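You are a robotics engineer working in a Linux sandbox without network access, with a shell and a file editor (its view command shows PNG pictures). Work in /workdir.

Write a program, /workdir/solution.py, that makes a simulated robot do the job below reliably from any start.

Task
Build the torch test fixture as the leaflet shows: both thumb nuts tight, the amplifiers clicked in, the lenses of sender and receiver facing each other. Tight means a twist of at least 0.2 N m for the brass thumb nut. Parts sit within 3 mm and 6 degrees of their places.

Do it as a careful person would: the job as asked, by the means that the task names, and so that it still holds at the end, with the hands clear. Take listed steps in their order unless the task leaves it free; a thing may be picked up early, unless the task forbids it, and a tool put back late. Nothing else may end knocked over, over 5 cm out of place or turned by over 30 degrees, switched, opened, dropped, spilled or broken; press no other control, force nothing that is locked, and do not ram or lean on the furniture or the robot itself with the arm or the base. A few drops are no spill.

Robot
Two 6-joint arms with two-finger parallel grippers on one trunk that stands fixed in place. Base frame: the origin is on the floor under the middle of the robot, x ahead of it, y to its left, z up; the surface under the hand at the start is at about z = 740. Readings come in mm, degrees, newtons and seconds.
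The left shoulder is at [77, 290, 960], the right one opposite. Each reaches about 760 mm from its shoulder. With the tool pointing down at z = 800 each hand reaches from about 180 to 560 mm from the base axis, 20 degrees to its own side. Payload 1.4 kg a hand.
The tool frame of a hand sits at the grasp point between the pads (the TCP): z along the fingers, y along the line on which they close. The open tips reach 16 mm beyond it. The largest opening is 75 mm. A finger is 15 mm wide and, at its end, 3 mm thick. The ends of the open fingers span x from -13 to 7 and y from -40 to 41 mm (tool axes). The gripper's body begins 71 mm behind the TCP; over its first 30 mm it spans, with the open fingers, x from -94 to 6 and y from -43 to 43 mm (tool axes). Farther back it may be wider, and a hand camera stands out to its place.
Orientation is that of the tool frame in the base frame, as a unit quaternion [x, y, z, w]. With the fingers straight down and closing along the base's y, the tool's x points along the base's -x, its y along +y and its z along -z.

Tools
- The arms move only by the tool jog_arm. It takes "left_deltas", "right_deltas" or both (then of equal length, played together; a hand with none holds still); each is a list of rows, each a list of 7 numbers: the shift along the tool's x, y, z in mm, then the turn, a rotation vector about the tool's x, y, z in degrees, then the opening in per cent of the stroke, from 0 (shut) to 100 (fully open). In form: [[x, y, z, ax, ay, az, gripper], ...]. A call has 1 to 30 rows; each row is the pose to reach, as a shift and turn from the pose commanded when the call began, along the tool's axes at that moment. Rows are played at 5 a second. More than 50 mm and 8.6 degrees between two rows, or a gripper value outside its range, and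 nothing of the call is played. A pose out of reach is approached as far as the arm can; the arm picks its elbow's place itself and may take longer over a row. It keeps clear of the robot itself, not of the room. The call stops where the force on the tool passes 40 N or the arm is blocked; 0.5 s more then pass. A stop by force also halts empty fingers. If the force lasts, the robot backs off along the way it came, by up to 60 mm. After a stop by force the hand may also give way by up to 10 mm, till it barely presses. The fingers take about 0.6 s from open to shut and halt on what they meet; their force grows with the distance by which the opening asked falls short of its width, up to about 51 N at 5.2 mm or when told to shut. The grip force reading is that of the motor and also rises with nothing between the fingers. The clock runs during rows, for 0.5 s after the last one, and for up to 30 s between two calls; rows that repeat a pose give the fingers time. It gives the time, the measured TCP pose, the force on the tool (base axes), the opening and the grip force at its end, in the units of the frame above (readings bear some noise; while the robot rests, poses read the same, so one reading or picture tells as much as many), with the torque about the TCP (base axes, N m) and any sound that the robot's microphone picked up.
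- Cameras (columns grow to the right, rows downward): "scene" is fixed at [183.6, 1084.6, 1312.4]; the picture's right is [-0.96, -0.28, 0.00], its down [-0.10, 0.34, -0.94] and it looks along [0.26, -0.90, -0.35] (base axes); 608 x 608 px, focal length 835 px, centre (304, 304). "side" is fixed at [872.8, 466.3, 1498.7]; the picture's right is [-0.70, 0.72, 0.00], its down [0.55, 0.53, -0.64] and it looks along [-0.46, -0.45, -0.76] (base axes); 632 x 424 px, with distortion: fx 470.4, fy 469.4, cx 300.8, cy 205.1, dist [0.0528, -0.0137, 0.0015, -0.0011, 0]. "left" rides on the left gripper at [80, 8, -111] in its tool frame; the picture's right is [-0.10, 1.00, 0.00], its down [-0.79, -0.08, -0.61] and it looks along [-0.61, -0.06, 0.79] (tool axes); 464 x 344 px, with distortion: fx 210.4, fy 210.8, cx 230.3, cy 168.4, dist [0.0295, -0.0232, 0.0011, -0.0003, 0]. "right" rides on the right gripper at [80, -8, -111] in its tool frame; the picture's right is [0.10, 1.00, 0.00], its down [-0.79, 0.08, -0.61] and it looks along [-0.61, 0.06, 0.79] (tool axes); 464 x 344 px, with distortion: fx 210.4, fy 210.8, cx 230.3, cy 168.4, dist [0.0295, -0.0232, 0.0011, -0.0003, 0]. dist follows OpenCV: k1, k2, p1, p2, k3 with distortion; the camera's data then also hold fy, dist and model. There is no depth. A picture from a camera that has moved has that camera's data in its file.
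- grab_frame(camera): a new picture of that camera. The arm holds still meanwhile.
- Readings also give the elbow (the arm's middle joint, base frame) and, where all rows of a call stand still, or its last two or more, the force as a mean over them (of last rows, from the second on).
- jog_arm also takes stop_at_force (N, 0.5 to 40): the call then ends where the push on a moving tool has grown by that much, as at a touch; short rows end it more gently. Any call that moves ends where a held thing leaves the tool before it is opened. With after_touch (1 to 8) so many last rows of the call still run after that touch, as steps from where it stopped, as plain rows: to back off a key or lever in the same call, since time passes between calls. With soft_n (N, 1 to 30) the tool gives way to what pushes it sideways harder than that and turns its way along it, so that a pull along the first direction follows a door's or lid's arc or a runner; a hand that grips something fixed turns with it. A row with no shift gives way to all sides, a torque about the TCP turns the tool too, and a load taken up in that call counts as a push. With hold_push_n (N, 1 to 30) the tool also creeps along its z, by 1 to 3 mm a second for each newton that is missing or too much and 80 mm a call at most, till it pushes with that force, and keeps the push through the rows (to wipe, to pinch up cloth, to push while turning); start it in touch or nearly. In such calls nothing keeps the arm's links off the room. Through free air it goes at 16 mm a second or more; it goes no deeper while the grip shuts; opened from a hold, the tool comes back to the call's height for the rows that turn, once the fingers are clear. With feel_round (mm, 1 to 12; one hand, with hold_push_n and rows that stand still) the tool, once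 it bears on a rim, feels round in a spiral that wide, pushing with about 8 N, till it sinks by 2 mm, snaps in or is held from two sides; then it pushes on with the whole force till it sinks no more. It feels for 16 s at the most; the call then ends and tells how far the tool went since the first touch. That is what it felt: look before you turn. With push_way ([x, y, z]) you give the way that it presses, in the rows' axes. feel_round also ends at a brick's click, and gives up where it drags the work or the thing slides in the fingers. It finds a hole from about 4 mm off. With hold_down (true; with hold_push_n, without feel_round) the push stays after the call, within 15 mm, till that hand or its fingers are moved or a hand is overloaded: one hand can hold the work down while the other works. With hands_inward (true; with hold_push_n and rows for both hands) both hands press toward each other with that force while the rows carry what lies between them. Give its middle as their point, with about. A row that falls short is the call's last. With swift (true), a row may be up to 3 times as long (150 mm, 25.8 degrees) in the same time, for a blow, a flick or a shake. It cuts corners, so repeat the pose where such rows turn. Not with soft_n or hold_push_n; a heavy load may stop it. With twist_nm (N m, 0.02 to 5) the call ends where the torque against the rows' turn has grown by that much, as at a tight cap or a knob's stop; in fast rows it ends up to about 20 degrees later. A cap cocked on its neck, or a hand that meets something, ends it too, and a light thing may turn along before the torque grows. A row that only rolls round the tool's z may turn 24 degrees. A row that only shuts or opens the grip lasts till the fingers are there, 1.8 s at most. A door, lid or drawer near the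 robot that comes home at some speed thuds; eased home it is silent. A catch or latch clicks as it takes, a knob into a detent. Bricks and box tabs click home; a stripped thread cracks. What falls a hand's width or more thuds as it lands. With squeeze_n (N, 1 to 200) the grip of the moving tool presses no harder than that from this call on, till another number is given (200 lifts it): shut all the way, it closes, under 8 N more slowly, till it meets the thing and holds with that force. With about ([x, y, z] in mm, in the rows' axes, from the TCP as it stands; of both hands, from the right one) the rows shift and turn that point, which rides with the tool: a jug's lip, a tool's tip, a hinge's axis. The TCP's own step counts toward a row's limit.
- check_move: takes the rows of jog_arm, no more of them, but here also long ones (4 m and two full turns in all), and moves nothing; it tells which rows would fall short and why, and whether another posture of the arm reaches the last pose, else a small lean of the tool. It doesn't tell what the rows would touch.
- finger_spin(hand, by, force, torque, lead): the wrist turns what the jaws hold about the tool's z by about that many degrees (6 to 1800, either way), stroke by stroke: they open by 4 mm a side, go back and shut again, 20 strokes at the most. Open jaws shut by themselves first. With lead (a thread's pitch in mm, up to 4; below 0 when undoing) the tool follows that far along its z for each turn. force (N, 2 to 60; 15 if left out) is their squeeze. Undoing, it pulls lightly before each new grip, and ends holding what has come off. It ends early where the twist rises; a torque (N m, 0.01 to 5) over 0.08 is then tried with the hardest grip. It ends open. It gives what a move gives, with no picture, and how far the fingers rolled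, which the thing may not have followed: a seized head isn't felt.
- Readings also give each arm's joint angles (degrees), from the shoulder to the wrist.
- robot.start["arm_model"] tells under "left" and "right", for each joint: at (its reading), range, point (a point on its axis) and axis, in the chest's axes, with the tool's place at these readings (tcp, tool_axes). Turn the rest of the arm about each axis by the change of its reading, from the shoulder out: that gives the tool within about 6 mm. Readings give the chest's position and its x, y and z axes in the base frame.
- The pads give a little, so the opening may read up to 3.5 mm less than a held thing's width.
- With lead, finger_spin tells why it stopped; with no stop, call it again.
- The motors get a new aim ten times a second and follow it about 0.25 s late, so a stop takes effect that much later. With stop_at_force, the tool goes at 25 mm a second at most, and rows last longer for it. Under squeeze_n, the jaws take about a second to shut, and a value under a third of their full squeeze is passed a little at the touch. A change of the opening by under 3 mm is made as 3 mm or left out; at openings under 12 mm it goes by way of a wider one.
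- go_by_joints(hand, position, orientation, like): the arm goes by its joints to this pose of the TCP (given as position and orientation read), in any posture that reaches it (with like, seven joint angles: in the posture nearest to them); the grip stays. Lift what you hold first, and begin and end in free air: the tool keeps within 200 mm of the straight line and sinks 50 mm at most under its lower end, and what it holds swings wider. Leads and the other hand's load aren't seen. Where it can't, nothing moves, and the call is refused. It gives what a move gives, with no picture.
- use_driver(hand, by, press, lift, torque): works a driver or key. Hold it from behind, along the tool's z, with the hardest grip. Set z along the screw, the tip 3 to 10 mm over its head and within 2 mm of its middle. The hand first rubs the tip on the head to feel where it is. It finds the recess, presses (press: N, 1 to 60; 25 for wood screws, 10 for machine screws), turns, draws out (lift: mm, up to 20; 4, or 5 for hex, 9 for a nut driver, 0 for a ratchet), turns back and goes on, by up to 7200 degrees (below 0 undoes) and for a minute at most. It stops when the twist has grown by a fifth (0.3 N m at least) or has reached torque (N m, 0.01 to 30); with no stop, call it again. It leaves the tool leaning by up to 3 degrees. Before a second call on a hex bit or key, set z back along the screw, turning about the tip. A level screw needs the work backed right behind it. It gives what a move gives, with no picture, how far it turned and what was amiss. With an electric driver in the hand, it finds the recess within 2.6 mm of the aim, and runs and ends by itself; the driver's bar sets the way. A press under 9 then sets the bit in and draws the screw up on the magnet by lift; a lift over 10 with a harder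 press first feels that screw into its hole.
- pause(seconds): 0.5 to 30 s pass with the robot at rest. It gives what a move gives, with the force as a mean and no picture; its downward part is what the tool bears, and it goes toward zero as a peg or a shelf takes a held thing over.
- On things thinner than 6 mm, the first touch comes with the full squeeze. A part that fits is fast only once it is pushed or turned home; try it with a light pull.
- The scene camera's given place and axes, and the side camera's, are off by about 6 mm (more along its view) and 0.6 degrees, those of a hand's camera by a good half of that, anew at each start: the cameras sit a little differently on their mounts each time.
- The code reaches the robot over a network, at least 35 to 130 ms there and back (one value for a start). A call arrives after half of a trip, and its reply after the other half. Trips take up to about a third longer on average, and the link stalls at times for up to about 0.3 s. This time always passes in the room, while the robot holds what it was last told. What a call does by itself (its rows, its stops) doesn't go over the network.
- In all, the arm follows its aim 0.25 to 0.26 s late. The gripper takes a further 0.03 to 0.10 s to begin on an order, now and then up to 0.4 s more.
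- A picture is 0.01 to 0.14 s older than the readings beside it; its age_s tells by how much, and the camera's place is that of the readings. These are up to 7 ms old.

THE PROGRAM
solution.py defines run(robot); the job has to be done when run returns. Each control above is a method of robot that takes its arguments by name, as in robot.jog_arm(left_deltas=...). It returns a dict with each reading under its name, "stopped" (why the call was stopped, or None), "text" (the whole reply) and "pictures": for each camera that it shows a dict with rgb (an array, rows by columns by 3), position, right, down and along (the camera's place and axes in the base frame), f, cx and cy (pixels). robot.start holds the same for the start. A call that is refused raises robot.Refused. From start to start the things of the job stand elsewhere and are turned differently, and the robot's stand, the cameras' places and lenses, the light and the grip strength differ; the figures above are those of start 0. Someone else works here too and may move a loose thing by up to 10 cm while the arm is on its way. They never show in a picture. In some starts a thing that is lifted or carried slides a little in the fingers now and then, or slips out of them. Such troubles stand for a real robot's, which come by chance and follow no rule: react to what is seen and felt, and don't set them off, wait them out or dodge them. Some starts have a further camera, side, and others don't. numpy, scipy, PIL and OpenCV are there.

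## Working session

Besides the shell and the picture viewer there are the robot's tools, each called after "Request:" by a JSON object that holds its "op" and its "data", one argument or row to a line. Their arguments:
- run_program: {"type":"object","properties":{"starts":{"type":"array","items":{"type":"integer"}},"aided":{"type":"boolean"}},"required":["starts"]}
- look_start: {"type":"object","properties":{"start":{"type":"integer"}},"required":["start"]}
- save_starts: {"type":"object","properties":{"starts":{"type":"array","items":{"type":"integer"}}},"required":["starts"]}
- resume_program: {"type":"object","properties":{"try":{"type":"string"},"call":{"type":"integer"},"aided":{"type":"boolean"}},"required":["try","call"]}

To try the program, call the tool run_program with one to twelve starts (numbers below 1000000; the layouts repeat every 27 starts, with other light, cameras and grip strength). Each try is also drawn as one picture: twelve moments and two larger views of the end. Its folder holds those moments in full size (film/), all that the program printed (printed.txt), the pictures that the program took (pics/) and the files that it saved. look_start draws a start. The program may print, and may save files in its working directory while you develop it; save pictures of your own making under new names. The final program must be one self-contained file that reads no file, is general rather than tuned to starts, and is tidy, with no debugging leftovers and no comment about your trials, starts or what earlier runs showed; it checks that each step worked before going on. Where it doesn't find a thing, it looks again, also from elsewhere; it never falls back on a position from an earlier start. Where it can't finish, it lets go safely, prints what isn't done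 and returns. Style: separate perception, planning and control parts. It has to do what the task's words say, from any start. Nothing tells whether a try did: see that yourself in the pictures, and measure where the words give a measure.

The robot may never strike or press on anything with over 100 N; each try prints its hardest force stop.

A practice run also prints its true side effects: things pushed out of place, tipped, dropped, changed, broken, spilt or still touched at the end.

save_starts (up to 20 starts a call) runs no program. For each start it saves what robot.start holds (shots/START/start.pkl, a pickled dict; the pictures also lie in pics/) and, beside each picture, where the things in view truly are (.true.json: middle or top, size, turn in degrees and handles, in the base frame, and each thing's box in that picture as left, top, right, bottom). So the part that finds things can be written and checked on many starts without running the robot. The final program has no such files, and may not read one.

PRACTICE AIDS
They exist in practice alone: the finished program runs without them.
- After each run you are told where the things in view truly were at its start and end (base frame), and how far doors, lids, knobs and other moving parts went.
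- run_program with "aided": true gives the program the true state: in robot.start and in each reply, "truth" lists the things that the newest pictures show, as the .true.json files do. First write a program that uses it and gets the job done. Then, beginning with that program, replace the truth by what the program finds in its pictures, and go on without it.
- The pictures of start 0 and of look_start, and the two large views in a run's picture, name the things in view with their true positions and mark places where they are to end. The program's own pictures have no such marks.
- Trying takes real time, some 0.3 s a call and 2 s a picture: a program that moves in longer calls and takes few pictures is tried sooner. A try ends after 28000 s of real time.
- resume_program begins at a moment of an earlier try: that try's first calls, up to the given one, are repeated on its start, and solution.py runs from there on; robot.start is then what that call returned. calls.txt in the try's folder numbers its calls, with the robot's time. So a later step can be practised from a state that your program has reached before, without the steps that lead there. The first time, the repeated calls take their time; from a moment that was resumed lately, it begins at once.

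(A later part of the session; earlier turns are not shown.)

```bash
cd /workdir && cat src/b_things.py src/g_plan.py
```

```text
# ----------------------------------------------------------------------------
# The things of the job, in the fixture's frame: origin under the middle of the base, x away from the robot
# ----------------------------------------------------------------------------
COLOURS = dict(room=(0, 0, 0), table=(190, 190, 165), mat=(105, 105, 110), cradle=(105, 105, 110),
               base=(155, 160, 160), black=(45, 45, 45), plate=(60, 60, 60), hole=(20, 20, 20), steel=(170, 170, 170),
               red=(180, 55, 45), brass=(150, 115, 30), orange=(215, 115, 45), green=(60, 135, 70),
               yellow=(200, 200, 85), blue=(45, 70, 125), white=(215, 215, 210), glass=(165, 170, 180),
               bore=(100, 100, 100), paper=(215, 215, 205), cloth=(0, 0, 0))
MATERIAL = {name: i for i, name in enumerate(COLOURS)}
VIVID = ("red", "brass", "orange", "green", "yellow", "blue")


def expected_step(inner, outer):
    """The colour step at an edge between two materials: weights for a signed step, or one for a step of any sign."""
    step = np.subtract(COLOURS[inner], COLOURS[outer], dtype=float)
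    if inner == outer or {inner, outer} & {"cloth"}:
        return np.zeros(4)
    if inner == "bore":
        return np.array([-0.58, -0.58, -0.58, 0])
    if inner in VIVID or outer in VIVID:
        return np.r_[unit(step - step.mean()) * 1.2, 0]
    if inner == "glass":
        return np.r_[[-1.2, -0.6, 1.8] if outer == "table" else [0.5, 0.5, 0.5], 0]
    if {inner, outer} & {"steel", "white"}:
        return np.array([0, 0, 0, 0.58])
    return np.r_[unit(step) * 0.58 * (np.linalg.norm(step) > 20 and outer != "room"), 0]


CONTRAST = np.array([[expected_step(inner, outer) for outer in COLOURS] for inner in COLOURS])
TABLE_TOP, MAT_TOP, BASE_TOP = 740.0, 748.0, 762.0
SOCKETS = ((-32.8, -100.3), (33.3, -100.3))
SLOTS = ((-41.8, 15.0), (-41.8, 85.0))
SHORT_STUDS, LONG_STUDS = ((-1.0, -35.0), (33.0, 115.0)), ((-1.0, 115.0), (33.0, -35.0))
SOCKET_TOP, SLOT_TOP, SHORT_STUD_TOP, LONG_STUD_TOP = 776.1, 768.0, 793.0, 805.0
TABLE = box(150, 105, 800, 1590, 700, TABLE_TOP, "table")
WALL = box(0, -740, 1600, 100, 700, 1600, "room")
CLOTHS = union([box(x, y, length, width, TABLE_TOP, top, "cloth") for x, y, length, width, top in (
    (230, 465, 300, 240, 752), (240, 480, 260, 220, 786), (-75, 465, 220, 250, 750), (-85, 485, 170, 230, 810),
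    (-15, -475, 110, 250, 746), (-15, -505, 350, 210, 760), (-15, -520, 350, 190, 815))])
ROBOT_STAND = union([box(60, 0, 200, 860, 795, 855, "room"), cylinder(0, 0, 32, 855, 1600, "room")]  # in the base frame
                    + [cylinder(60, y, width, 855, top, "room") for y in (-300, 300)
                       for width, top in ((130, 880), (84, 1005))])
LEAFLET_WIDTH, LEAFLET_HEIGHT, LEAFLET_LEAN = 420.0, 300.0, 31.0
MAT = box(-60, 0, 279.8, 579.8, TABLE_TOP, MAT_TOP, "mat")
CRADLES = union([box(39, y, 25, 25, MAT_TOP, 755, "cradle") for y in (-253, -199)]
                + [box(-150, y, 74, 10, MAT_TOP, 760, "cradle") for y in (-55, 55)])
BASE = union(
    [box(0, 0, 111.9, 269.9, MAT_TOP, BASE_TOP - 0.1, "cradle"), box(0, 0, 112, 270, BASE_TOP - 0.1, BASE_TOP, "base")]
    + [frame(x, y, 19, 19, 4, BASE_TOP, SOCKET_TOP, "black") for x, y in SOCKETS]
    + [frame(x, y, 15, 41, 3, BASE_TOP, SLOT_TOP, "black") for x, y in SLOTS])
STUDS = union([cylinder(x, y, 6, BASE_TOP, SHORT_STUD_TOP, "steel") for x, y in SHORT_STUDS]
              + [cylinder(x, y, 6, BASE_TOP, LONG_STUD_TOP, "steel") for x, y in LONG_STUDS])
PLATE_ON_CRADLES = pose((-150, 0, 764))

PAD_CENTRE = np.array([-1.0, 0.0, 7.0])
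PAD_DEPTHS, LAST_RESORT = {2.0: 0.0, 7.0: 0.04, 10.0: 0.12, 12.5: 0.3}, 1.0


def pinches(axes, width, centres, penalty=0.0, angles=range(0, 360, 5), depths=PAD_DEPTHS):
    """Rows of (tool pose, width, penalty) for closing along an axis of a part, with the fingers from all sides."""
    rows = []
    for axis, (centre, off_centre), angle, depth in itertools.product(axes, centres.items(), angles, depths):
        down = -EZ if abs(axis[2]) < 0.5 else EX
        rotation = np.c_[np.cross(axis, down), axis, down] @ about(1, angle)
        rows.append((pose(centre - rotation @ (-1, 0, depth), rotation), width, penalty + off_centre + depths[depth]))
    return rows


def heights(*levels):
    """Points on a part's axis to pinch at, the first being the best."""
    return {(0, 0, z): 0.06 * i for i, z in enumerate(levels)}


def flips(level):
    """The poses that put a part end for end: about its middle, and about that of its thickest stretch."""
    return pose([(0, 0, 0), (0, 0, 2 * level)], about(1, 180))


def turns(count, end_for_end=False):
    """The poses that leave a part looking the same."""
    spun = pose(rotation=about(2, np.arange(count) * 360 / count))
    return np.concatenate([spun, spun @ pose(rotation=about(1, 180))]) if end_for_end else spun


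class Kind:
    """A sort of part, about its middle and with z up as built in.

    Symmetries are the turns that change nothing, look-alikes those that change little, downs the ways it can rest."""

    def __init__(self, name, colour, weight, shape, symmetries, look_alikes, downs, grasps):
        self.name, self.colour, self.weight, self.shape = name, colour, weight, shape
        self.symmetries, self.is_round = symmetries, len(symmetries) >= 24
        self.look_alikes = look_alikes[np.trace(look_alikes, axis1=1, axis2=2) < 3.9]
        self.rests = [swing(np.array(down, float), -EZ) for down in downs]
        self.grasps, self.widths, self.penalties = map(np.array, zip(*grasps))
        self.bottom, self.skin = shape.lowest(), shape.skin()
        self.radius = np.linalg.norm(self.skin, axis=1).max()
        self.patch = shape.centre[shape.material == MATERIAL[colour]][0]

    def offset(self, a, b):
        """The shift from one pose to another, and the turn in degrees that symmetry leaves between them."""
        if self.is_round:
            angle = angle_between(a[:3, 2], (b @ self.symmetries)[:, :3, 2])
        else:
            angle = np.linalg.norm(twist_between(a, b @ self.symmetries)[:, 3:], axis=1)
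        return b[:3, 3] - a[:3, 3], angle.min()


def sensor(name, colour):
    lens, on_lens = solid(True, (15.3, 0, 6.3), (4.3, 4.3, 3), "black", about(1, 90)), (0.93, 0, -0.36)
    shape = box(0, 0, 24.6, 24.6, -13, 13, colour) + lens + box(0, 0, 19, 19, -13.02, -12, "bore")
    return Kind(name, colour, 0.15, shape, turns(1), pose(rotation=Rotation.create_group("O").as_matrix()),
                (-EZ, EZ, -EX, EY, -EY, on_lens), pinches((EY, -EY), 24.6, heights(2))
                + pinches((EZ, -EZ), 26, heights(0), 0.2) + pinches((EX, -EX), 30.6, {(3, 0, 6): 0}, 0.4))


def end_to_end(length):
    """Pinches along a round or square part's axis, which serve to fetch it out of a tight corner."""
    return pinches((EZ, -EZ), length, heights(0), LAST_RESORT, range(0, 90, 5))


BUFFER = Kind("buffer", "red", 0.05, cylinder(0, 0, 16, -10, 10, "red") + cylinder(0, 0, 7, -10.02, 10.02, "hole"),
              turns(24, True), turns(1), (-EZ, EX), pinches([EY], 16, heights(2, 5, -1)) + end_to_end(20))
PLATE = Kind("nest plate", "plate", 1.3, union(
    [box(0, 0, 56, 176, -4, 4, "plate")]
    + [cylinder(0, y, diameter, 3, 4.02, "hole") for y, diameter in ((28, 34.6), (-28, 28.6))]
    + [cylinder(x, y, 7.1, 3, 4.02, "hole") for x in (-17, 17) for y in (-75, 75)]), turns(1), turns(2), [-EZ],
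    pinches((EX, -EX), 56, {(0, y, 0): abs(y) / 100 for y in (0, 15, -15, 30, -30)}, 0, range(-45, 46, 5),
            {4.0: 0, 8.0: 0.05})
    + pinches((EY, -EY), 24.4, {(0, -1.5, 0): 0}, LAST_RESORT, range(-40, 41, 5), {9.0: 0}))
NUT = Kind("brass thumb nut", "brass", 0.55, cylinder(0, 0, 26, -3, 9, "brass") + cylinder(0, 0, 16, -9, -3, "brass")
           + cylinder(0, 0, 6, -9.02, 9.02, "hole"), turns(24), flips(3), (-EZ, EZ, EX),
           pinches([EY], 26, heights(3.5, 0.5)) + end_to_end(18))
AMPLIFIER = Kind("fibre amplifier", "yellow", 0.2, box(0, 0, 14, 40, -13.5, 13.5, "yellow"), turns(2), turns(1, True),
                 (-EZ, EZ, EX), pinches([EY], 40, heights(4, 0)) + pinches([EX], 14, heights(5), 0.1)
                 + pinches((EZ, -EZ), 27, heights(0), LAST_RESORT))
NEST = Kind("head nest", "blue", 0.3, cylinder(0, 0, 50, -3, 14, "blue") + cylinder(0, 0, 27.5, -14, -3, "blue"),
            turns(24), flips(5.5), (-EZ, EZ, EX), pinches([EY], 50, heights(6)))
HOLDER = Kind("barrel holder", "white", 0.5, cylinder(0, 0, 42, -24, 36, "white")
              + cylinder(0, 0, 33.4, -36, -24, "white") + cylinder(0, 0, 34, -19, 36.02, "bore"),
              turns(24), flips(6), (-EZ, EZ, EX), pinches([EY], 42, heights(8, 22, -6))
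              + pinches([EY], 42, heights(-16, 30), LAST_RESORT) + pinches([EY], 33.4, heights(-32), LAST_RESORT))
GAUGE = Kind("setting gauge", "green", 1.8, cylinder(0, 0, 32.8, -46, 24, "steel")
             + cylinder(0, 0, 22.4, 24, 46, "green"), turns(24), turns(1), (-EZ, EX),
             pinches([EY], 22.4, heights(38.5), 0.1, range(-65, 66, 5), {7.0: 0, 10.0: 0.1})
             + pinches([EY], 32.8, heights(-5, 12)))
POST = Kind("acrylic post", "glass", 0.25, box(0, 0, 17.8, 17.8, -33, 33, "glass"), turns(4, True), turns(1), (-EZ, EX),
            pinches([EY], 17.8, heights(10, 22, 0)) + end_to_end(66))
SENDER, RECEIVER = SENSORS = sensor("beam sender", "orange"), sensor("beam receiver", "green")
STOCK = {PLATE: 1, NEST: 1, SENDER: 1, RECEIVER: 1, AMPLIFIER: 2, NUT: 2, BUFFER: 4, GAUGE: 1, HOLDER: 1, POST: 2}


@dataclass(eq=False)
class Seat:
    """A place of the leaflet: travel is the way from first touch to home, host the seat of the part it rests in.

    The hand should lean no more than steepest there, and a part that goes farther aside than stray has missed."""
    kind: Kind
    centre: tuple
    travel: float
    host: object = None
    yaw: float = 0.0
    steepest: float = 60.0
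    stray: float = 7.0

    @property
    def pose(self):
        return pose(self.centre, about(2, self.yaw))


def leaflet_steps():
    buffers = [Seat(BUFFER, (x, y, 772), top - BASE_TOP) for top, studs in
               ((SHORT_STUD_TOP, SHORT_STUDS), (LONG_STUD_TOP, LONG_STUDS)) for x, y in studs]
    plate = Seat(PLATE, (16, 40, 786), 23)
    holder = Seat(HOLDER, (16, 68, 814), 12, plate)
    posts = [Seat(POST, (x, y, 795), 14) for x, y in SOCKETS]
    return (buffers + [plate] + [Seat(NUT, (x, y, 799), 15) for x, y in LONG_STUDS]
            + [Seat(AMPLIFIER, (x, y, 775.5), 6, steepest=38) for x, y in SLOTS]
            + [Seat(NEST, (16, 12, 792.5), 11.5, plate), holder, Seat(GAUGE, (16, 68, 841), 55, holder, stray=16)]
            + posts[::-1]
            + [Seat(RECEIVER, (*SOCKETS[1], 828), 13, posts[1], 180), Seat(SENDER, (*SOCKETS[0], 828), 13, posts[0])])
# ----------------------------------------------------------------------------
# Planning: grasps, regrasps and ways through the air
# ----------------------------------------------------------------------------
FINGER_ROOM, TIP_TOUCH, HOVER, STAND_OFF = 12.0, 1.5, 30.0, 6.0
MOVE_COST, HARD_GRASP = 1.5, 1.6
TALLEST_LOOSE = 845.0
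DETOURS = ((0, 0), (20, 0), (40, 0), (65, 0), (95, 0), (110, 60), (20, 90), (160, 40), (200, 110), (50, 180),
           (0, 260), (130, 260))  # how far a way rises, and how far it draws in toward the arm's foot
CORNERS = np.r_[[0, 5, 54, 59], len(FINGER) + np.array([0, 5, 54, 59]), 2 * len(FINGER) + np.array([0, 4, 5, 9, 18])]


def tilt_of(tools):
    return angle_between(tools[..., :3, 2], -EZ)


def way_out(tools):
    """The steepest direction in which open fingers slide off a part."""
    return unit(EZ - tools[..., :3, 1] * tools[..., 2:3, 1])


def stretch(q):
    """How nearly the elbow is straight, from 0 to 1; a stretched arm is hard to steer."""
    reach_left = UPPER_ARM * FOREARM / (UPPER_ARM + FOREARM) * (1 - np.cos(np.radians(q[..., 2] - ELBOW_BEND)))
    return np.exp(-reach_left / 13)


def posture_costs(arm, tools):
    """How awkward each tool pose is for an arm: inf where it is out of reach."""
    q = arm.calibration.rough_joints(tools)
    room = np.minimum(joint_room(q), joint_room(arm.calibration.rough_joints(shifted(tools, HOVER * EZ))) + 2)
    cost = (0.5 * (tilt_of(tools) / 45) ** 2 + 0.6 * np.clip(1 - room / 16, 0, 1) ** 2 + 0.1 * (q[..., 5] / 100) ** 2
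            + 1.3 * stretch(q) + arm.wariness(q))
    return np.where(room > 2.5, cost, np.inf)


@dataclass(eq=False)
class Spot:
    """A pose of a part, with the cost of holding it there by each hand, symmetry and grasp."""
    pose: np.ndarray
    costs: np.ndarray
    checked: bool = False


class GraspPlanner:
    """Finds the cheapest chain of grasps that takes a part to a seat, by way of rests on the mat if need be.

    If a hand holds the part, its grasp comes first among all, and is allowed a tighter fit."""

    def __init__(self, arms, bench, part, last_resorts=False, wider=0.0):
        self.arms, self.bench, self.kind = arms, bench, part.kind
        usable = (self.kind.penalties < LAST_RESORT) | last_resorts
        self.grasps, self.penalties = self.kind.grasps[usable], self.kind.penalties[usable]
        self.widths, self.allowances = self.kind.widths[usable], np.zeros(usable.sum())
        for arm in arms:
            if arm.held is part:
                self.grasps, self.penalties = np.r_[[inverse(arm.in_hand)], self.grasps], np.r_[0, self.penalties]
                self.widths, self.allowances = np.r_[arm.opening - 3, self.widths], np.r_[2.0, self.allowances]
        self.openings, scene = np.minimum(self.widths + FINGER_ROOM + wider, 74), bench.shape(part)
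        is_floor = np.isin(scene.material, (MATERIAL["table"], MATERIAL["mat"]))
        self.floor, self.things = scene[is_floor], scene[~is_floor]

    def tools(self, place):
        """The tool poses for each symmetry and grasp."""
        return place @ self.kind.symmetries[:, None] @ self.grasps

    def best_tool(self, spot, hand, grasp):
        return self.tools(spot.pose)[np.argmin(spot.costs[hand, :, grasp]), grasp]

    def spot(self, place, floor=TABLE_TOP):
        """Rates all grasps at a pose by reach, by their height over a level floor and by how the weight twists them."""
        tools = self.tools(place)
        costs = np.full((len(self.arms),) + tools.shape[:2], np.inf, np.float32)
        symmetry, grasp = np.nonzero(tools[..., 2, 2] < -0.42)
        balls = apply(tools[symmetry, grasp], gripper_balls("left", self.openings)[:, CORNERS][grasp])
        gaps = balls[..., 2] - RADII[CORNERS] - floor - np.where(FINGERS[CORNERS], -TIP_TOUCH, 3)
        clear = gaps.min(1, initial=50) + self.allowances[grasp] > 0
        symmetry, grasp = symmetry[clear], grasp[clear]
        held = tools[symmetry, grasp]
        levers = np.sum(np.cross(place[:3, 3] - (held @ pose(PAD_CENTRE))[:, :3, 3], EZ) * held[:, :3, 1], 1)
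        for cost, arm in zip(costs, self.arms):
            cost[symmetry, grasp] = (posture_costs(arm, held) + self.penalties[grasp] / 2
                                     + (levers * self.kind.weight / 70) ** 2)
        return Spot(place, costs)

    def check(self, spot):
        """Adds what the things round a spot cost to its grasps."""
        for cost, arm in zip(spot.costs, self.arms):
            symmetry, grasp = np.nonzero(np.isfinite(cost))
            tools, openings = self.tools(spot.pose)[symmetry, grasp], self.openings[grasp]
            floor = ball_gaps(arm.hand, tools, openings, self.floor) - np.where(FINGERS, -TIP_TOUCH, 4)
            things = ball_gaps(arm.hand, tools, openings, self.things, 16.0) - np.where(FINGERS, 0.5, 4)
            aslant = (np.abs(tools[:, 2, 1]) > 0.15) & (things.min(1, initial=50) > -2)
            leaving = shifted(tools[aslant], 20 * way_out(tools[aslant]))
            things[aslant] = np.minimum(things[aslant], ball_gaps(arm.hand, leaving, openings[aslant], self.things))
            own = np.min([body_room(arm.hand, arm.calibration.rough_joints(shifted(tools, height * way_out(tools))),
                                    openings) for height in (0, 18, 36)], 0) - 1.5 * BODY_ROOM
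            own = np.minimum(own, motor_room(arm.calibration.stand, tools, self.things) - 3)
            shut = ball_gaps(arm.hand, tools, self.widths[grasp], self.things, 3.0).min(1, initial=50) - 0.5
            floor, things = floor.min(1, initial=50), np.minimum(things.min(1, initial=50), own)
            tightness = 0.8 * np.exp(-np.maximum(floor, 0) / 1.5) + 1.2 * np.exp(-np.maximum(things, 0) / 3)
            fits = np.min([floor, things, shut], 0) + self.allowances[grasp] > 0
            cost[symmetry, grasp] += np.where(fits, tightness, np.inf)
        spot.checked = True

    def rests(self):
        """Spots on clear stretches of the mat, for each way up and heading of the part; the plate has its cradles."""
        if self.kind is PLATE and self.things.distance(apply(PLATE_ON_CRADLES, PLATE.skin)).min() > -1:
            return [self.spot(place) for place in PLATE_ON_CRADLES @ turns(2)]
        points = np.mgrid[-170:51:20, -260:261:20, MAT_TOP + 12:MAT_TOP + 13].reshape(3, -1).T
        room, spots = self.things.distance(points, 90.0), []
        merit = np.where(room > np.linalg.norm(self.kind.skin[:, :2], axis=1).max() + 14, room, -np.inf)
        between = np.mean([arm.calibration.stand[:3, 3] for arm in self.arms], 0) + 340 * EX
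        merit = merit - 0.15 * np.linalg.norm((points - between)[:, :2], axis=1)
        for _ in range(4):
            point = points[np.argmax(merit)]
            if not np.isfinite(merit.max()):
                break
            merit[np.linalg.norm(points - point, axis=1) < 85] = -np.inf
            for rest in self.kind.rests:
                upright = abs(rest[2, 2]) > 0.9
                height = MAT_TOP - self.kind.shape.at(pose(rotation=rest)).lowest()
                for yaw in [0] if upright and self.kind.is_round else range(0, 360, 20):
                    place = pose((*point[:2], height), about(2, yaw) @ rest)
                    if self.things.distance(apply(place, self.kind.skin)).min() > 8:
                        spots.append(self.spot(place, MAT_TOP))
                        spots[-1].costs += 0.4 * (self.kind.is_round and not upright)
        return spots

    def chain(self, start, spots):
        """The cheapest way from a start on to spots[0], as (cost, [(hand, grasp, spot)])."""
        while True:
            costs = np.array([spot.costs.min(1).ravel() for spot in spots])
            to_go, following = costs[0] + MOVE_COST, np.zeros(costs.shape[1], int)
            for _ in range(3):
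                via = costs + (costs + to_go).min(1)[:, None] + MOVE_COST
                following, to_go = np.where(via.min(0) < to_go, via.argmin(0), following), np.minimum(to_go, via.min(0))
            here, moves = start.costs.min(1).ravel(), []
            total = np.min(here + to_go)
            if not np.isfinite(total):
                return total, []
            while not moves or moves[-1][2] is not spots[0]:
                held = np.argmin(here + to_go)
                moves.append((*divmod(held, len(self.grasps)), spots[following[held]]))
                here = costs[following[held]]
            unchecked = {spot for spot in [start] + [move[2] for move in moves] if not spot.checked}
            if not unchecked:
                return total, moves
            for spot in unchecked:
                self.check(spot)

    def route(self, start, seat):
        """The cost and the moves from a start to a seat, and the seat's spot."""
        goal = self.spot(self.bench.goal(seat))
        entries = self.tools(shifted(goal.pose, (seat.travel + STAND_OFF) * EZ))
        for costs, arm in zip(goal.costs, self.arms):
            q = arm.calibration.rough_joints(entries)
            costs += np.where(joint_room(q) > 2.5, 2 * stretch(q), np.inf)
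            costs += np.maximum(tilt_of(entries) - seat.steepest, 0) / 4
        cost, moves = self.chain(start, [goal])
        if cost > 2 * MOVE_COST + 1:
            cost, moves = self.chain(start, [goal] + self.rests())
        return cost, moves, goal


@dataclass
class Pick:
    """The first grasp of a part on the way to its seat, and the cost of the whole way.

    A grasp may be askew by an angle about the upright: the part then turns as the fingers close on it."""
    cost: float
    arm: object
    tool: np.ndarray
    width: float
    opening: float
    skew: float


def plan_pick(arms, bench, part, seat):
    """The best pick of a part for a seat; None if there is none. Rougher grasps are tried where all others are hard."""
    best = None
    for last_resorts, skew in ((False, 0), (True, 0), (True, 13), (True, -13), (True, 26), (True, -26)):
        planner = GraspPlanner(arms, bench, part, last_resorts, 0.4 * abs(skew))
        start = planner.spot(nudged(part.pose, np.r_[np.zeros(5), skew]))
        planner.check(start)
        if not np.isfinite(start.costs.min()):
            continue
        cost, moves, _ = planner.route(start, seat)
        cost += abs(skew) / 20
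        if moves and (best is None or cost < best.cost):
            hand, grasp, _ = moves[0]
            best = Pick(cost, arms[hand], planner.best_tool(start, hand, grasp), planner.widths[grasp],
                        planner.openings[grasp], skew)
        if best and start.costs.min() < HARD_GRASP:
            break
    return best


def grasp_cost(arms, bench, part, without=(), filled=()):
    """How hard the easiest grasp of a part would be without some other parts, or with some seats filled."""
    bench = copy.copy(bench)
    bench.parts = [other for other in bench.parts if other not in without]
    bench.obstacles = bench.obstacles + [seat.kind.shape.at(bench.goal(seat)) for seat in filled]
    planner = GraspPlanner(arms, bench, part, last_resorts=True)
    spot = planner.spot(part.pose)
    planner.check(spot)
    return np.min(spot.costs + (planner.penalties >= LAST_RESORT))


def plan_early_picks(arms, bench, seats):
    """The parts that are to be brought out first, since the growing fixture would hem them in."""
    kinds = [seat.kind for seat in seats]
    return [part for part in bench.loose() if grasp_cost(arms, bench, part, filled=seats[:kinds.index(part.kind)])
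            > max(HARD_GRASP, grasp_cost(arms, bench, part) + 0.6)]


def plan_clearing(arms, bench, part):
    """The first of the loose neighbours that are better moved before a part is taken up; None if there is none."""
    cost = grasp_cost(arms, bench, part)
    efforts = {other: grasp_cost(arms, bench, other) for other in bench.loose()
               if cost > HARD_GRASP and 0 < np.linalg.norm(other.position - part.position) < 130}
    for count in (1, 2, 3):
        groups = list(itertools.combinations(sorted(efforts, key=efforts.get), count))
        costs = [grasp_cost(arms, bench, part, group) + efforts[group[0]] + 0.3 * count for group in groups]
        if costs and min(costs) < cost:
            return groups[np.argmin(costs)][0]
    return None


def plan_place(arms, bench, arm, seat):
    """The pose to take a held part to next, and whether that is its seat; None if there is no way on."""
    for last_resorts in (False, True):
        planner = GraspPlanner(arms, bench, arm.held, last_resorts)
        start = Spot(None, np.full((len(arms), 1, len(planner.grasps)), np.inf), checked=True)
        start.costs[arms.index(arm), 0, 0] = 0
        _, moves, goal = planner.route(start, seat)
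        if moves:
            hand, grasp, spot = moves[0]
            return planner.best_tool(spot, hand, grasp) @ arm.in_hand, spot is goal
    return None


def plan_rest(bench, arm):
    """A pose on the mat in which the held part can be left; None if there is none."""
    planner = GraspPlanner([arm], bench, arm.held)
    for spot in sorted(planner.rests(), key=lambda spot: spot.costs[0, :, 0].min())[:20]:
        planner.check(spot)
        if np.isfinite(spot.costs[0, :, 0].min()):
            return planner.best_tool(spot, 0, 0) @ arm.in_hand
    return None


def plan_stroke(arms, bench, nut):
    """The arm, its first pose about the nut's middle, and the sweep of the longest easy stroke clockwise."""
    planner, best = GraspPlanner(arms, bench, nut), (0, None)
    spot = planner.spot(pose(nut.position))
    planner.check(spot)
    for arm, costs in zip(arms, spot.costs):
        for length in range(2, 14):
            stretches = np.mean([np.roll(costs, k, 0) for k in range(length + 1)], 0)
            first = np.unravel_index(np.argmin(stretches), stretches.shape)
            merit = np.log(length) + 3 - stretches[first]
            if merit > best[0]:
                grasp = shifted(planner.tools(spot.pose)[first], -nut.position)
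                best = merit, (arm, grasp, length * 360 / len(NUT.symmetries))
    return best[1]


def easing(steps):
    """Shares of a way, one a row, that speed up and slow down smoothly and take about so many rows at top speed."""
    count = int(steps) + 2
    speed = np.minimum(np.minimum(np.arange(count) + 0.5, count - np.arange(count) - 0.7), 1.5)
    return np.cumsum(speed) / speed.sum()


def eased(start, end, step):
    """Postures from start to end, one a row; step is the top speed in mm."""
    tools = tool_at(np.linspace(start, end, 5))
    twists = twist_between(tools[:-1], tools[1:])
    length = max(np.linalg.norm(twists[:, :3], axis=1).sum(), 5.5 * np.linalg.norm(twists[:, 3:], axis=1).sum())
    return start + np.outer(easing(length / step), end - start)


def way_room(arm, postures, scene, opening=None):
    """The least room between the scene and the hand, with what it holds, at each posture."""
    tools = arm.calibration.tool(postures, 0)
    room = np.min([ball_gaps(arm.hand, tools, np.full(len(tools), opening or arm.opening), scene, 32.0).min(1),
                   motor_room(arm.calibration.stand, tools, scene),
                   1.5 * body_room(arm.hand, postures, opening or arm.opening)], 0)
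    if arm.held:
        room = np.minimum(room, scene.distance(apply(tools @ arm.in_hand, arm.held.kind.skin)).min(1))
    return room


def plan_hover(arm, tool, scene, opening=None, least=20):
    """The posture least far off a tool pose that gives the hand room, if it can be with the elbow as at that pose."""
    final, postures = arm.calibration.joints(tool, 0), []
    for height in range(least, least + 111, 8):
        target = shifted(tool, height * EZ + (0 if arm.held else min(height, 30) * (way_out(tool) - EZ)))
        q = arm.posture_for(target, free=LIGHT_JOINTS, weights=(1, 1, 1, 0.1, 0.1, 0.1), start=final)
        if np.linalg.norm(twist_between(arm.calibration.tool(q, 0), target)) > 3.5:
            q = arm.posture_for(target, start=final)
        postures.append((way_room(arm, q[None], scene, opening)[0] - 0.04 * height, q))
        if postures[-1][0] > 11:
            break
    return max(postures, key=lambda posture: posture[0])[1]


def plan_way(arm, goal, scene, opening=None):
    """Corner postures for a way to a goal posture that keeps clear of the scene; None if there is none.

    On a long way, an empty hand passes over all that may stand loose on the table."""
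    ends, best = np.array([arm.q, goal]), (-np.inf, None)
    opening, end_tools = max(opening or 0, arm.opening), tool_at(ends)
    end_room, levels = way_room(arm, ends, scene, opening) - 1, end_tools[:, 2, 3]
    is_long = np.linalg.norm(np.diff(end_tools[:, :2, 3], axis=0)) > 60 and not arm.held
    lowest = max(levels.min(), (TALLEST_LOOSE + 25 - arm.calibration.stand[2, 3]) if is_long else -np.inf)
    outward = end_tools[:, :3, 3] * (1, 1, 0)
    for rise, pull in DETOURS:
        pulls = np.clip(np.linalg.norm(outward, axis=1, keepdims=True) - 240, 0, pull)
        tools = shifted(end_tools, np.outer(np.maximum(lowest + rise - levels, 0), EZ) - pulls * unit(outward))
        corners = np.array([ends[0], *np.clip(joints_for(tools), JOINT_LOW, JOINT_HIGH), goal])
        postures = np.concatenate([eased(a, b, 9.0) for a, b in zip(corners, corners[1:])])
        away = np.linalg.norm((tool_at(postures)[:, None, :2, 3] - end_tools[:, :2, 3]), axis=2)
        wanted = np.minimum(28, (np.minimum(end_room, 14) + 0.5 * away).min(1))
        room = way_room(arm, postures, scene, opening)
        if np.min(room - wanted) > best[0] and room.min() > min(end_room.min() - 2, 6):
            best = np.min(room - wanted), corners[1:]
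        if best[0] > 0:
            break
    return best[1]


def plan_view(arm, point, distance, scene, keep_out, earlier=()):
    """The cost and posture of a clear look at a point, unlike the earlier directions of view; None if there is none."""
    bearing = point - arm.calibration.stand[:3, 3]
    yaw, tilt, farther = np.mgrid[-105:106:15, -40:51:10, 1:2.3:0.2].reshape(3, -1)
    rotations = about(2, np.degrees(np.arctan2(bearing[1], bearing[0])) + yaw) @ about(1, -tilt) @ DOWN
    mount = arm.calibration.camera_in_tool
    sights = rotations @ mount[:3, :3] @ unit((0, -0.38, 1))
    tools = pose(point - sights * distance * farther[:, None] - rotations @ mount[:3, 3], rotations)
    postures, eyes = arm.calibration.rough_joints(tools), apply(tools, mount[None, :3, 3])[:, 0]
    lines = point + (eyes - point)[:, None] * np.linspace(0.25, 1, 12)[:, None]
    good = np.flatnonzero((joint_room(postures) > 6) & (scene.distance(lines).min(1) > 8))
    good = good[way_room(arm, postures[good], keep_out) > 15] if len(good) else good
    if not len(good):
        return np.inf, None
    costs = 3 * (farther - 1) + ((angle_between(sights, -EZ) - 35) / 35) ** 2 + np.abs(postures - arm.q).max(1) / 300
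    costs += 2 * arm.wariness(postures)
    for sight in earlier:
        costs += 1.5 * np.exp(-(angle_between(sights, sight) / 30) ** 2)
    best = good[np.argmin(costs[good])]
    return costs[best], postures[best]
```

```bash
cd /workdir && cat src/h_control.py src/k_job.py
```

```text
# ----------------------------------------------------------------------------
# Control: moving a soft arm with sticky joints
# ----------------------------------------------------------------------------
ROW_TIME, JOINT_LAG = 0.2, np.array([0.04, 0.04, 0.04, 0.25, 0.25, 0.25])
DROOP = np.array([0, 0.15, 0.25, 0, 0, 0])
SHAKE = np.array([1.9, 1.9, -1.7, -1.7, 1.45, 1.45, -1.25, -1.25, 1.1, 1.1, 0])
FULL_OPENING, FULL_SQUEEZE = 75.0, 200


class Trouble(Exception):
    """A step did not work out; the message says how."""


class Stopped(Trouble):
    """A move was cut short or refused by the robot."""


class Arm:
    """One arm: its readings, its motors' aim, and what its gripper holds."""

    def __init__(self, robot, hand):
        self.robot, self.hand, self.partner = robot, hand, None
        self.q, self.heading = read_joints(hand, robot.start), np.zeros(6)
        self.aim, self.grip, self.heard = None, FULL_OPENING, ""
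        self.held, self.in_hand, self.load, self.sag = None, None, 0.0, np.zeros(6)
        self.mishaps = []
        mount = inverse(shifted(tool_at(self.q), foot(hand))) @ View(robot.start["pictures"][hand]).given
        self.calibration = Calibration(pose(foot(hand)), mount)
        self.read(robot.start)

    @property
    def tool(self):
        return self.calibration.tool(self.q, self.heading)

    def wariness(self, postures):
        """A cost for postures near those in which something has gone wrong."""
        return sum(1.5 * np.exp(-np.sum((postures - q) ** 2, -1) / 18 ** 2) for q in self.mishaps)

    def read(self, reply):
        q = read_joints(self.hand, reply)
        self.heading = np.where(np.abs(q - self.q) > 0.25, np.sign(q - self.q), self.heading)
        self.q, self.opening = q, reply[self.hand + "_opening"]
        self.angles, self.heard = reply[self.hand + "_joint angles"], self.heard + str(reply.get("heard") or "")
        if self.held:
            self.held.pose = self.tool @ self.in_hand

    def send(self, control, **arguments):
        """Calls one of the robot's controls. After a stop, the aims of both arms are unknown."""
        try:
            reply = getattr(self.robot, control)(**arguments)
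        except self.robot.Refused as refusal:
            raise Stopped(f"refused: {refusal}") from None
        self.read(reply)
        self.partner.read(reply)
        if reply["stopped"] or "out of reach" in reply["text"]:
            self.aim = self.partner.aim = None
            raise Stopped(reply["stopped"] or "a move fell short")

    def take_aim(self, rise=0.0):
        """Sets the motors' aim to a known posture, where the arm stands or a little above, and clear of the robot."""
        for _ in range(5):
            q = np.clip(joints_for(shifted(tool_at(self.q), rise * EZ)), JOINT_LOW + 1, JOINT_HIGH - 1)
            tool = shifted(tool_at(q), foot(self.hand))
            with contextlib.suppress(Stopped):
                if body_room(self.hand, np.array([self.q, q]), self.opening).min() > BODY_ROOM:
                    self.send("go_by_joints", hand=self.hand, position=tool[:3, 3].tolist(), like=self.angles,
                              orientation=Rotation.from_matrix(tool[:3, :3]).as_quat().tolist())
                    self.aim = q
                    return
            with contextlib.suppress(Stopped):
                self.edge_away()
        raise Stopped("the arm cannot get going again")

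    def edge_away(self):
        """Takes the hand a short step up, or away from the robot's own body if that is near."""
        tool = tool_at(self.q)
        shifts = 10 * about(2, [0, 0, 0, 0, 60, -60]) @ about(1, [0, 30, 60, 90, 80, 80]) @ EZ
        shift = shifts[np.argmax(body_room(self.hand, joints_for(shifted(tool, shifts)), self.opening))]
        self.jog(pose([shift @ tool[:3, :3]] * 2), np.full(2, self.grip))

    def jog(self, moves, grips, **options):
        rows = np.c_[moves[:, :3, 3], turn_vector(moves[:, :3, :3]), np.clip(grips / FULL_OPENING, 0, 1) * 100]
        self.grip = grips[-1]
        self.send("jog_arm", **{self.hand + "_deltas": rows.tolist()}, **options)

    def play(self, aims, grips=None, **options):
        """Plays one aim a row, with more rows where a step would be too long."""
        if self.aim is None:
            self.take_aim()
        aims = np.r_[[self.aim], np.clip(aims, JOINT_LOW - 0.5, JOINT_HIGH + 0.5)]
        tools = tool_at(aims)
        steps = twist_between(tools[:-1], tools[1:])
        cuts = 1 + np.maximum(np.linalg.norm(steps[:, :3], axis=1) // 46, np.linalg.norm(steps[:, 3:], axis=1) // 8.2)
        grips = np.repeat(np.broadcast_to(self.grip if grips is None else grips, len(steps)), cuts.astype(int))
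        aims = np.concatenate([np.linspace(a, b, int(n) + 1)[1:] for a, b, n in zip(aims, aims[1:], cuts)])
        for chunk in np.array_split(np.arange(len(aims)), (len(aims) + 29) // 30):
            self.jog(inverse(tool_at(self.aim)) @ tool_at(aims[chunk]), grips[chunk], **options)
            self.aim = aims[chunk[-1]]

    def set_grip(self, opening, squeeze=FULL_SQUEEZE):
        self.jog(np.array([pose(), pose()]), np.array([opening, opening], float), squeeze_n=squeeze)

    def bearing(self, q, force, point):
        """What to add to the aim at a posture for a point of the tool to press down with a force."""
        slopes = self.calibration.jacobian(q, apply(self.calibration.tool(q, 0), point))
        return -force * np.degrees(slopes[2]) / 1000 / STIFFNESS

    def support(self, q):
        """What to add to the aim at a posture for the arm to stay there with its load."""
        return self.sag - DROOP + (self.bearing(q, -self.load, self.in_hand[:3, 3]) if self.load else 0)

    def follow(self, way, grips=None, extra=0.0, **options):
        """Leads the joints along a way, one posture a row, far enough ahead to overcome their friction and lag.

        The lead is cut short where it would point into the robot's own stand."""
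        steps = np.diff(np.r_[[self.q], way], axis=0)
        plain = way + np.array([self.support(q) for q in way]) + extra
        friction = np.clip(steps / 0.01, -1, 1) * drag(way)
        leads = np.r_[friction + steps * JOINT_LAG / ROW_TIME, friction[-1:], np.zeros((1, 6))]
        choices = np.r_[plain, plain[-1:], plain[-1:]] + np.multiply.outer([1, 0.5, 0.25, 0], leads)
        room = np.array([body_room(self.hand, aims, max(self.opening, *grips or [0])) for aims in choices])
        aims = choices[np.argmax(np.minimum(room, BODY_ROOM), 0), np.arange(len(leads))]
        self.play(aims, None if grips is None else np.where(np.arange(len(aims)) < len(way) / 2, *grips), **options)

    def glide(self, corners, speed=32.0, grip=None):
        """Moves through corner postures, changing the grip half way; speed is in mm a row, and less near the robot."""
        corners = np.r_[[self.q], corners]
        ways = [eased(a, b, min(speed, max(body_room(self.hand, eased(a, b, 12), self.opening).min() * 1.1, 10)))
                for a, b in zip(corners, corners[1:]) if np.abs(b - a).max() > 0.01]
        self.mishaps.append(corners[-1])
        self.follow(np.concatenate(ways or [corners[-1:]]), None if grip is None else (self.grip, grip))
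        if np.abs(self.q - corners[-1]).max() > 3.5:
            self.settle()
        if np.abs(self.q - corners[-1]).max() > 3.5:
            self.aim = None
            self.follow(eased(self.q, corners[-1], 6))
        if np.abs(self.q - corners[-1]).max() > 5:
            self.aim = None
            raise Stopped("the arm did not arrive")
        self.mishaps.pop()

    def settle(self):
        """Waits until the joints have stopped creeping."""
        for _ in range(4):
            q = self.q
            self.send("pause", seconds=0.5)
            if np.abs(self.q - q).max() < 0.15:
                break

    def posture_for(self, target, point=np.zeros(3), free=ALL_JOINTS, weights=(1, 1, 1, 1, 1, 1), start=None):
        """The posture that brings the tool, above all a point of it, nearest to a target by some of the joints."""
        q, weights = np.clip(self.q if start is None else start, JOINT_LOW, JOINT_HIGH), np.array(weights, float)
        for _ in range(8):
            heading = np.where(np.abs(q - self.q) > 0.25, np.sign(q - self.q), self.heading)
            now = self.calibration.tool(q, heading) @ pose(point)
            slopes = self.calibration.jacobian(q, now[:3, 3]) * weights[:, None] * free
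            step = np.linalg.solve(slopes.T @ slopes + 1e-4 * np.eye(6),
                                   slopes.T @ (twist_between(now, target @ pose(point)) * weights))
            q = q + step / max(1, np.abs(step).max() / 12)
            free, q = free & (q >= JOINT_LOW) & (q <= JOINT_HIGH), np.clip(q, JOINT_LOW, JOINT_HIGH)
            if np.abs(step).max() < 0.02:
                break
        return q

    def error(self, target, point=np.zeros(3)):
        return twist_between(self.tool @ pose(point), target @ pose(point))

    def reach(self, target, point=np.zeros(3), speed=8.0):
        """Goes a short way to a target. The elbow, which sticks and slips most, stays put unless it is needed."""
        q = self.posture_for(target, point, LIGHT_JOINTS, (1, 1, 1, 0.2, 0.2, 0.5))
        miss = twist_between(self.calibration.tool(q, self.heading) @ pose(point), target @ pose(point))
        self.glide([q if np.linalg.norm(miss) < 2.2 else self.posture_for(target, point)], speed)

    def rise(self, height, point=np.zeros(3), speed=5.0):
        """Raises or lowers a point of the tool by the shoulder alone."""
        self.glide([self.posture_for(shifted(self.tool, height * EZ), point, SHOULDER, (0, 0, 1, 0, 0, 0))], speed)

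    def trim(self, target, point=np.zeros(3), tolerance=0.6, span=0.0, tries=3):
        """Brings a point of the tool, and a span either side of it, over its target by shaking the wrist into place."""
        for _ in range(tries):
            error = self.error(target, point)
            if np.hypot(np.linalg.norm(error[:2]), span * np.radians(error[5])) < tolerance:
                break
            q = self.posture_for(target, point, WRIST_JOINTS, (1, 1, 0.02, 0.05, 0.05, 0.3 + span / 57))
            aims = q + self.support(q) + np.outer(SHAKE, drag(q) * WRIST_JOINTS * np.where(q > self.q, 1, -1))
            if body_room(self.hand, aims, self.opening).min() < BODY_ROOM:
                break
            self.play(aims)
            short = np.clip(q - self.q, -1, 1) * WRIST_JOINTS
            self.sag += 0.8 * (short - np.clip(short, -0.15, 0.15)) * bool(self.held)

    def line(self, shift, point, step):
        """Postures that carry a point of the tool along a straight line."""
        start, way, length = self.tool, [self.q], np.linalg.norm(shift)
        free, weights = LIGHT_JOINTS if length < 15 else ALL_JOINTS, (1, 1, 1, 0.15, 0.15, 0.3)
        for share in np.linspace(0, 1, int(length / step) + 2)[1:]:
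            way.append(self.posture_for(shifted(start, share * shift), point, free, weights, way[-1]))
        return np.array(way[1:])

    def circle(self, tool, centre, angles):
        """Postures that swing a tool pose round the upright through a centre."""
        return self.calibration.joints(pose(centre, about(2, angles)) @ shifted(tool, -centre), 0)

    def work_down(self, way, force, point, sway, twirl=0.7):
        """Follows a way while pressing down and circling the wrist, which eases a part into its fit."""
        rows, change = np.arange(len(way)), way[-1] - self.q
        circle = np.c_[np.zeros((len(way), 3)), np.cos(rows * np.pi / 2), np.sin(rows * np.pi / 2),
                       twirl * np.cos(rows * np.pi / 3)] * np.reshape(sway, (-1, 1))
        heading = np.where(SHOULDER, 1, np.sign(change) * (np.abs(change) > 0.3) * ~WRIST_JOINTS)
        aims = (way + self.support(way[-1]) + drag(way) * heading
                + np.outer(np.minimum((rows + 1) / 2, 1) * force, self.bearing(way[-1], 1, point)))
        self.play(np.r_[aims + circle, aims[-1:]])

    def relax(self):
        """Takes all push and lift off what the hand touches."""
        self.play([self.q - DROOP])

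    def let_go(self, opening):
        self.held, self.load, self.sag = None, 0.0, np.zeros(6)
        if self.aim is None:
            self.set_grip(opening)
        else:
            self.play(np.tile(self.q - DROOP, (4, 1)), np.repeat([self.grip, opening], 2))
# ----------------------------------------------------------------------------
# The job: the leaflet's steps in their order
# ----------------------------------------------------------------------------
ATTEMPTS = 16
SETBACKS = (Trouble, ValueError, cv2.error)  # a fit to a poor view can fail in its arithmetic


class Job:
    def __init__(self, robot):
        self.place, self.seats = Workplace(robot), leaflet_steps()
        self.bench, self.arms, self.hands = self.place.bench, self.place.arms, Hands(self.place)
        self.early_picks = []

    def is_done(self, seat):
        part = self.bench.occupant(seat)
        return bool(part) and (part.fastened or seat.kind not in (NUT, AMPLIFIER))

    def choose(self, seat):
        """The loose part that is easiest to get to a seat."""
        def cost(part):
            pick = plan_pick(self.arms, self.bench, part, seat)
            in_the_way = np.linalg.norm((part.position - self.bench.goal(seat)[:3, 3])[:2]) < 25
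            return (pick.cost if pick else 50) - 100 * in_the_way

        for part in self.bench.loose():
            if part.kind is seat.kind and part.misses >= 3:
                self.place.look_for_another(part)
        loose = [part for part in self.bench.parts if part.kind is seat.kind and not part.seat]
        found = [part for part in loose if not part.lost or self.place.find(part)]
        if not found:
            raise Trouble(f"the {seat.kind.name} is nowhere to be seen")
        return found[0] if len(found) == 1 else min(found, key=cost)

    def move_aside(self, part):
        seat = next(seat for seat in self.seats if seat.kind is part.kind and not self.bench.occupant(seat))
        self.hands.put_aside(self.hands.pick(part, seat))

    def work_on(self, seat):
        """Does the next thing that a seat needs."""
        arm = next((arm for arm in self.arms if arm.held), None)
        if arm:
            return self.hands.deliver(arm, seat) if arm.held.kind is seat.kind else self.hands.put_aside(arm)
        if self.early_picks:
            return self.move_aside(self.early_picks.pop())
        if self.bench.occupant(seat):
            return self.hands.tighten(self.bench.occupant(seat))
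        part = self.choose(seat)
        neighbour = plan_clearing(self.arms, self.bench, part)
        return self.move_aside(neighbour) if neighbour else self.hands.deliver(self.hands.pick(part, seat), seat)

    def recover(self):
        """Gets the hands clear after trouble, and notes a part that has left the hand."""
        for arm in self.arms:
            part = arm.held
            if part and arm.opening < 5:
                part.lose()
            if arm.grip == 0 and (not part or part.lost):
                arm.let_go(min(max(arm.opening + FINGER_ROOM, 30), FULL_OPENING))
        self.place.back_off()

    def check_host(self, seat):
        """Makes sure that the post or holder which is to carry a part still stands in its place."""
        host = self.bench.occupant(seat.host)
        if host and host.kind is not PLATE and not any(arm.held for arm in self.arms):
            self.hands.check_seat(host, seat.host, [])

    def inspect(self):
        """Looks over the parts on top of the finished fixture; one that has left its place reopens its step."""
        hosts = [seat.host for seat in self.seats]
        views = [view for middle in ((0, 50, 800), (0, -100, 815))
                 for view in self.place.views_of(apply(self.bench.base, middle), 200, 1)]
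        for seat in self.seats:
            if seat not in hosts and seat.kind not in (BUFFER, NUT):
                self.hands.check_seat(self.bench.occupant(seat), seat, views)

    def build(self):
        attempts, troubled = collections.Counter(), False
        self.early_picks = plan_early_picks(self.arms, self.bench, self.seats)
        while True:
            seat = next((seat for seat in self.seats if not self.is_done(seat)), None)
            attempts[seat] += 1
            if attempts[seat] > ATTEMPTS:
                raise Trouble(f"the {seat.kind.name} could not be fitted" if seat else "the last look does not succeed")
            try:
                if troubled:
                    self.recover()
                if seat is None:
                    return self.inspect()
                if troubled:
                    self.check_host(seat)
                troubled = False
                self.work_on(seat)
            except SETBACKS as trouble:
                print("Trying again:", trouble)
                troubled = True

    def finish(self):
        """Leaves nothing in the hands and the hands clear."""
        self.recover()
        for arm in self.arms:
            if arm.held:
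                self.hands.put_aside(arm)
        for arm in sorted(self.arms, key=self.place.is_parked):
            self.place.park(arm)


def run(robot):
    job = Job(robot)
    try:
        job.place.set_up()
        job.build()
    except SETBACKS as trouble:
        print("Stopping:", trouble)
    try:
        job.finish()
    except SETBACKS as trouble:
        print("Could not clear away:", trouble)
    missing = [seat.kind.name for seat in job.seats if not job.is_done(seat)]
    print("Not done: " + ", ".join(missing) if missing else "The fixture is built.")
```

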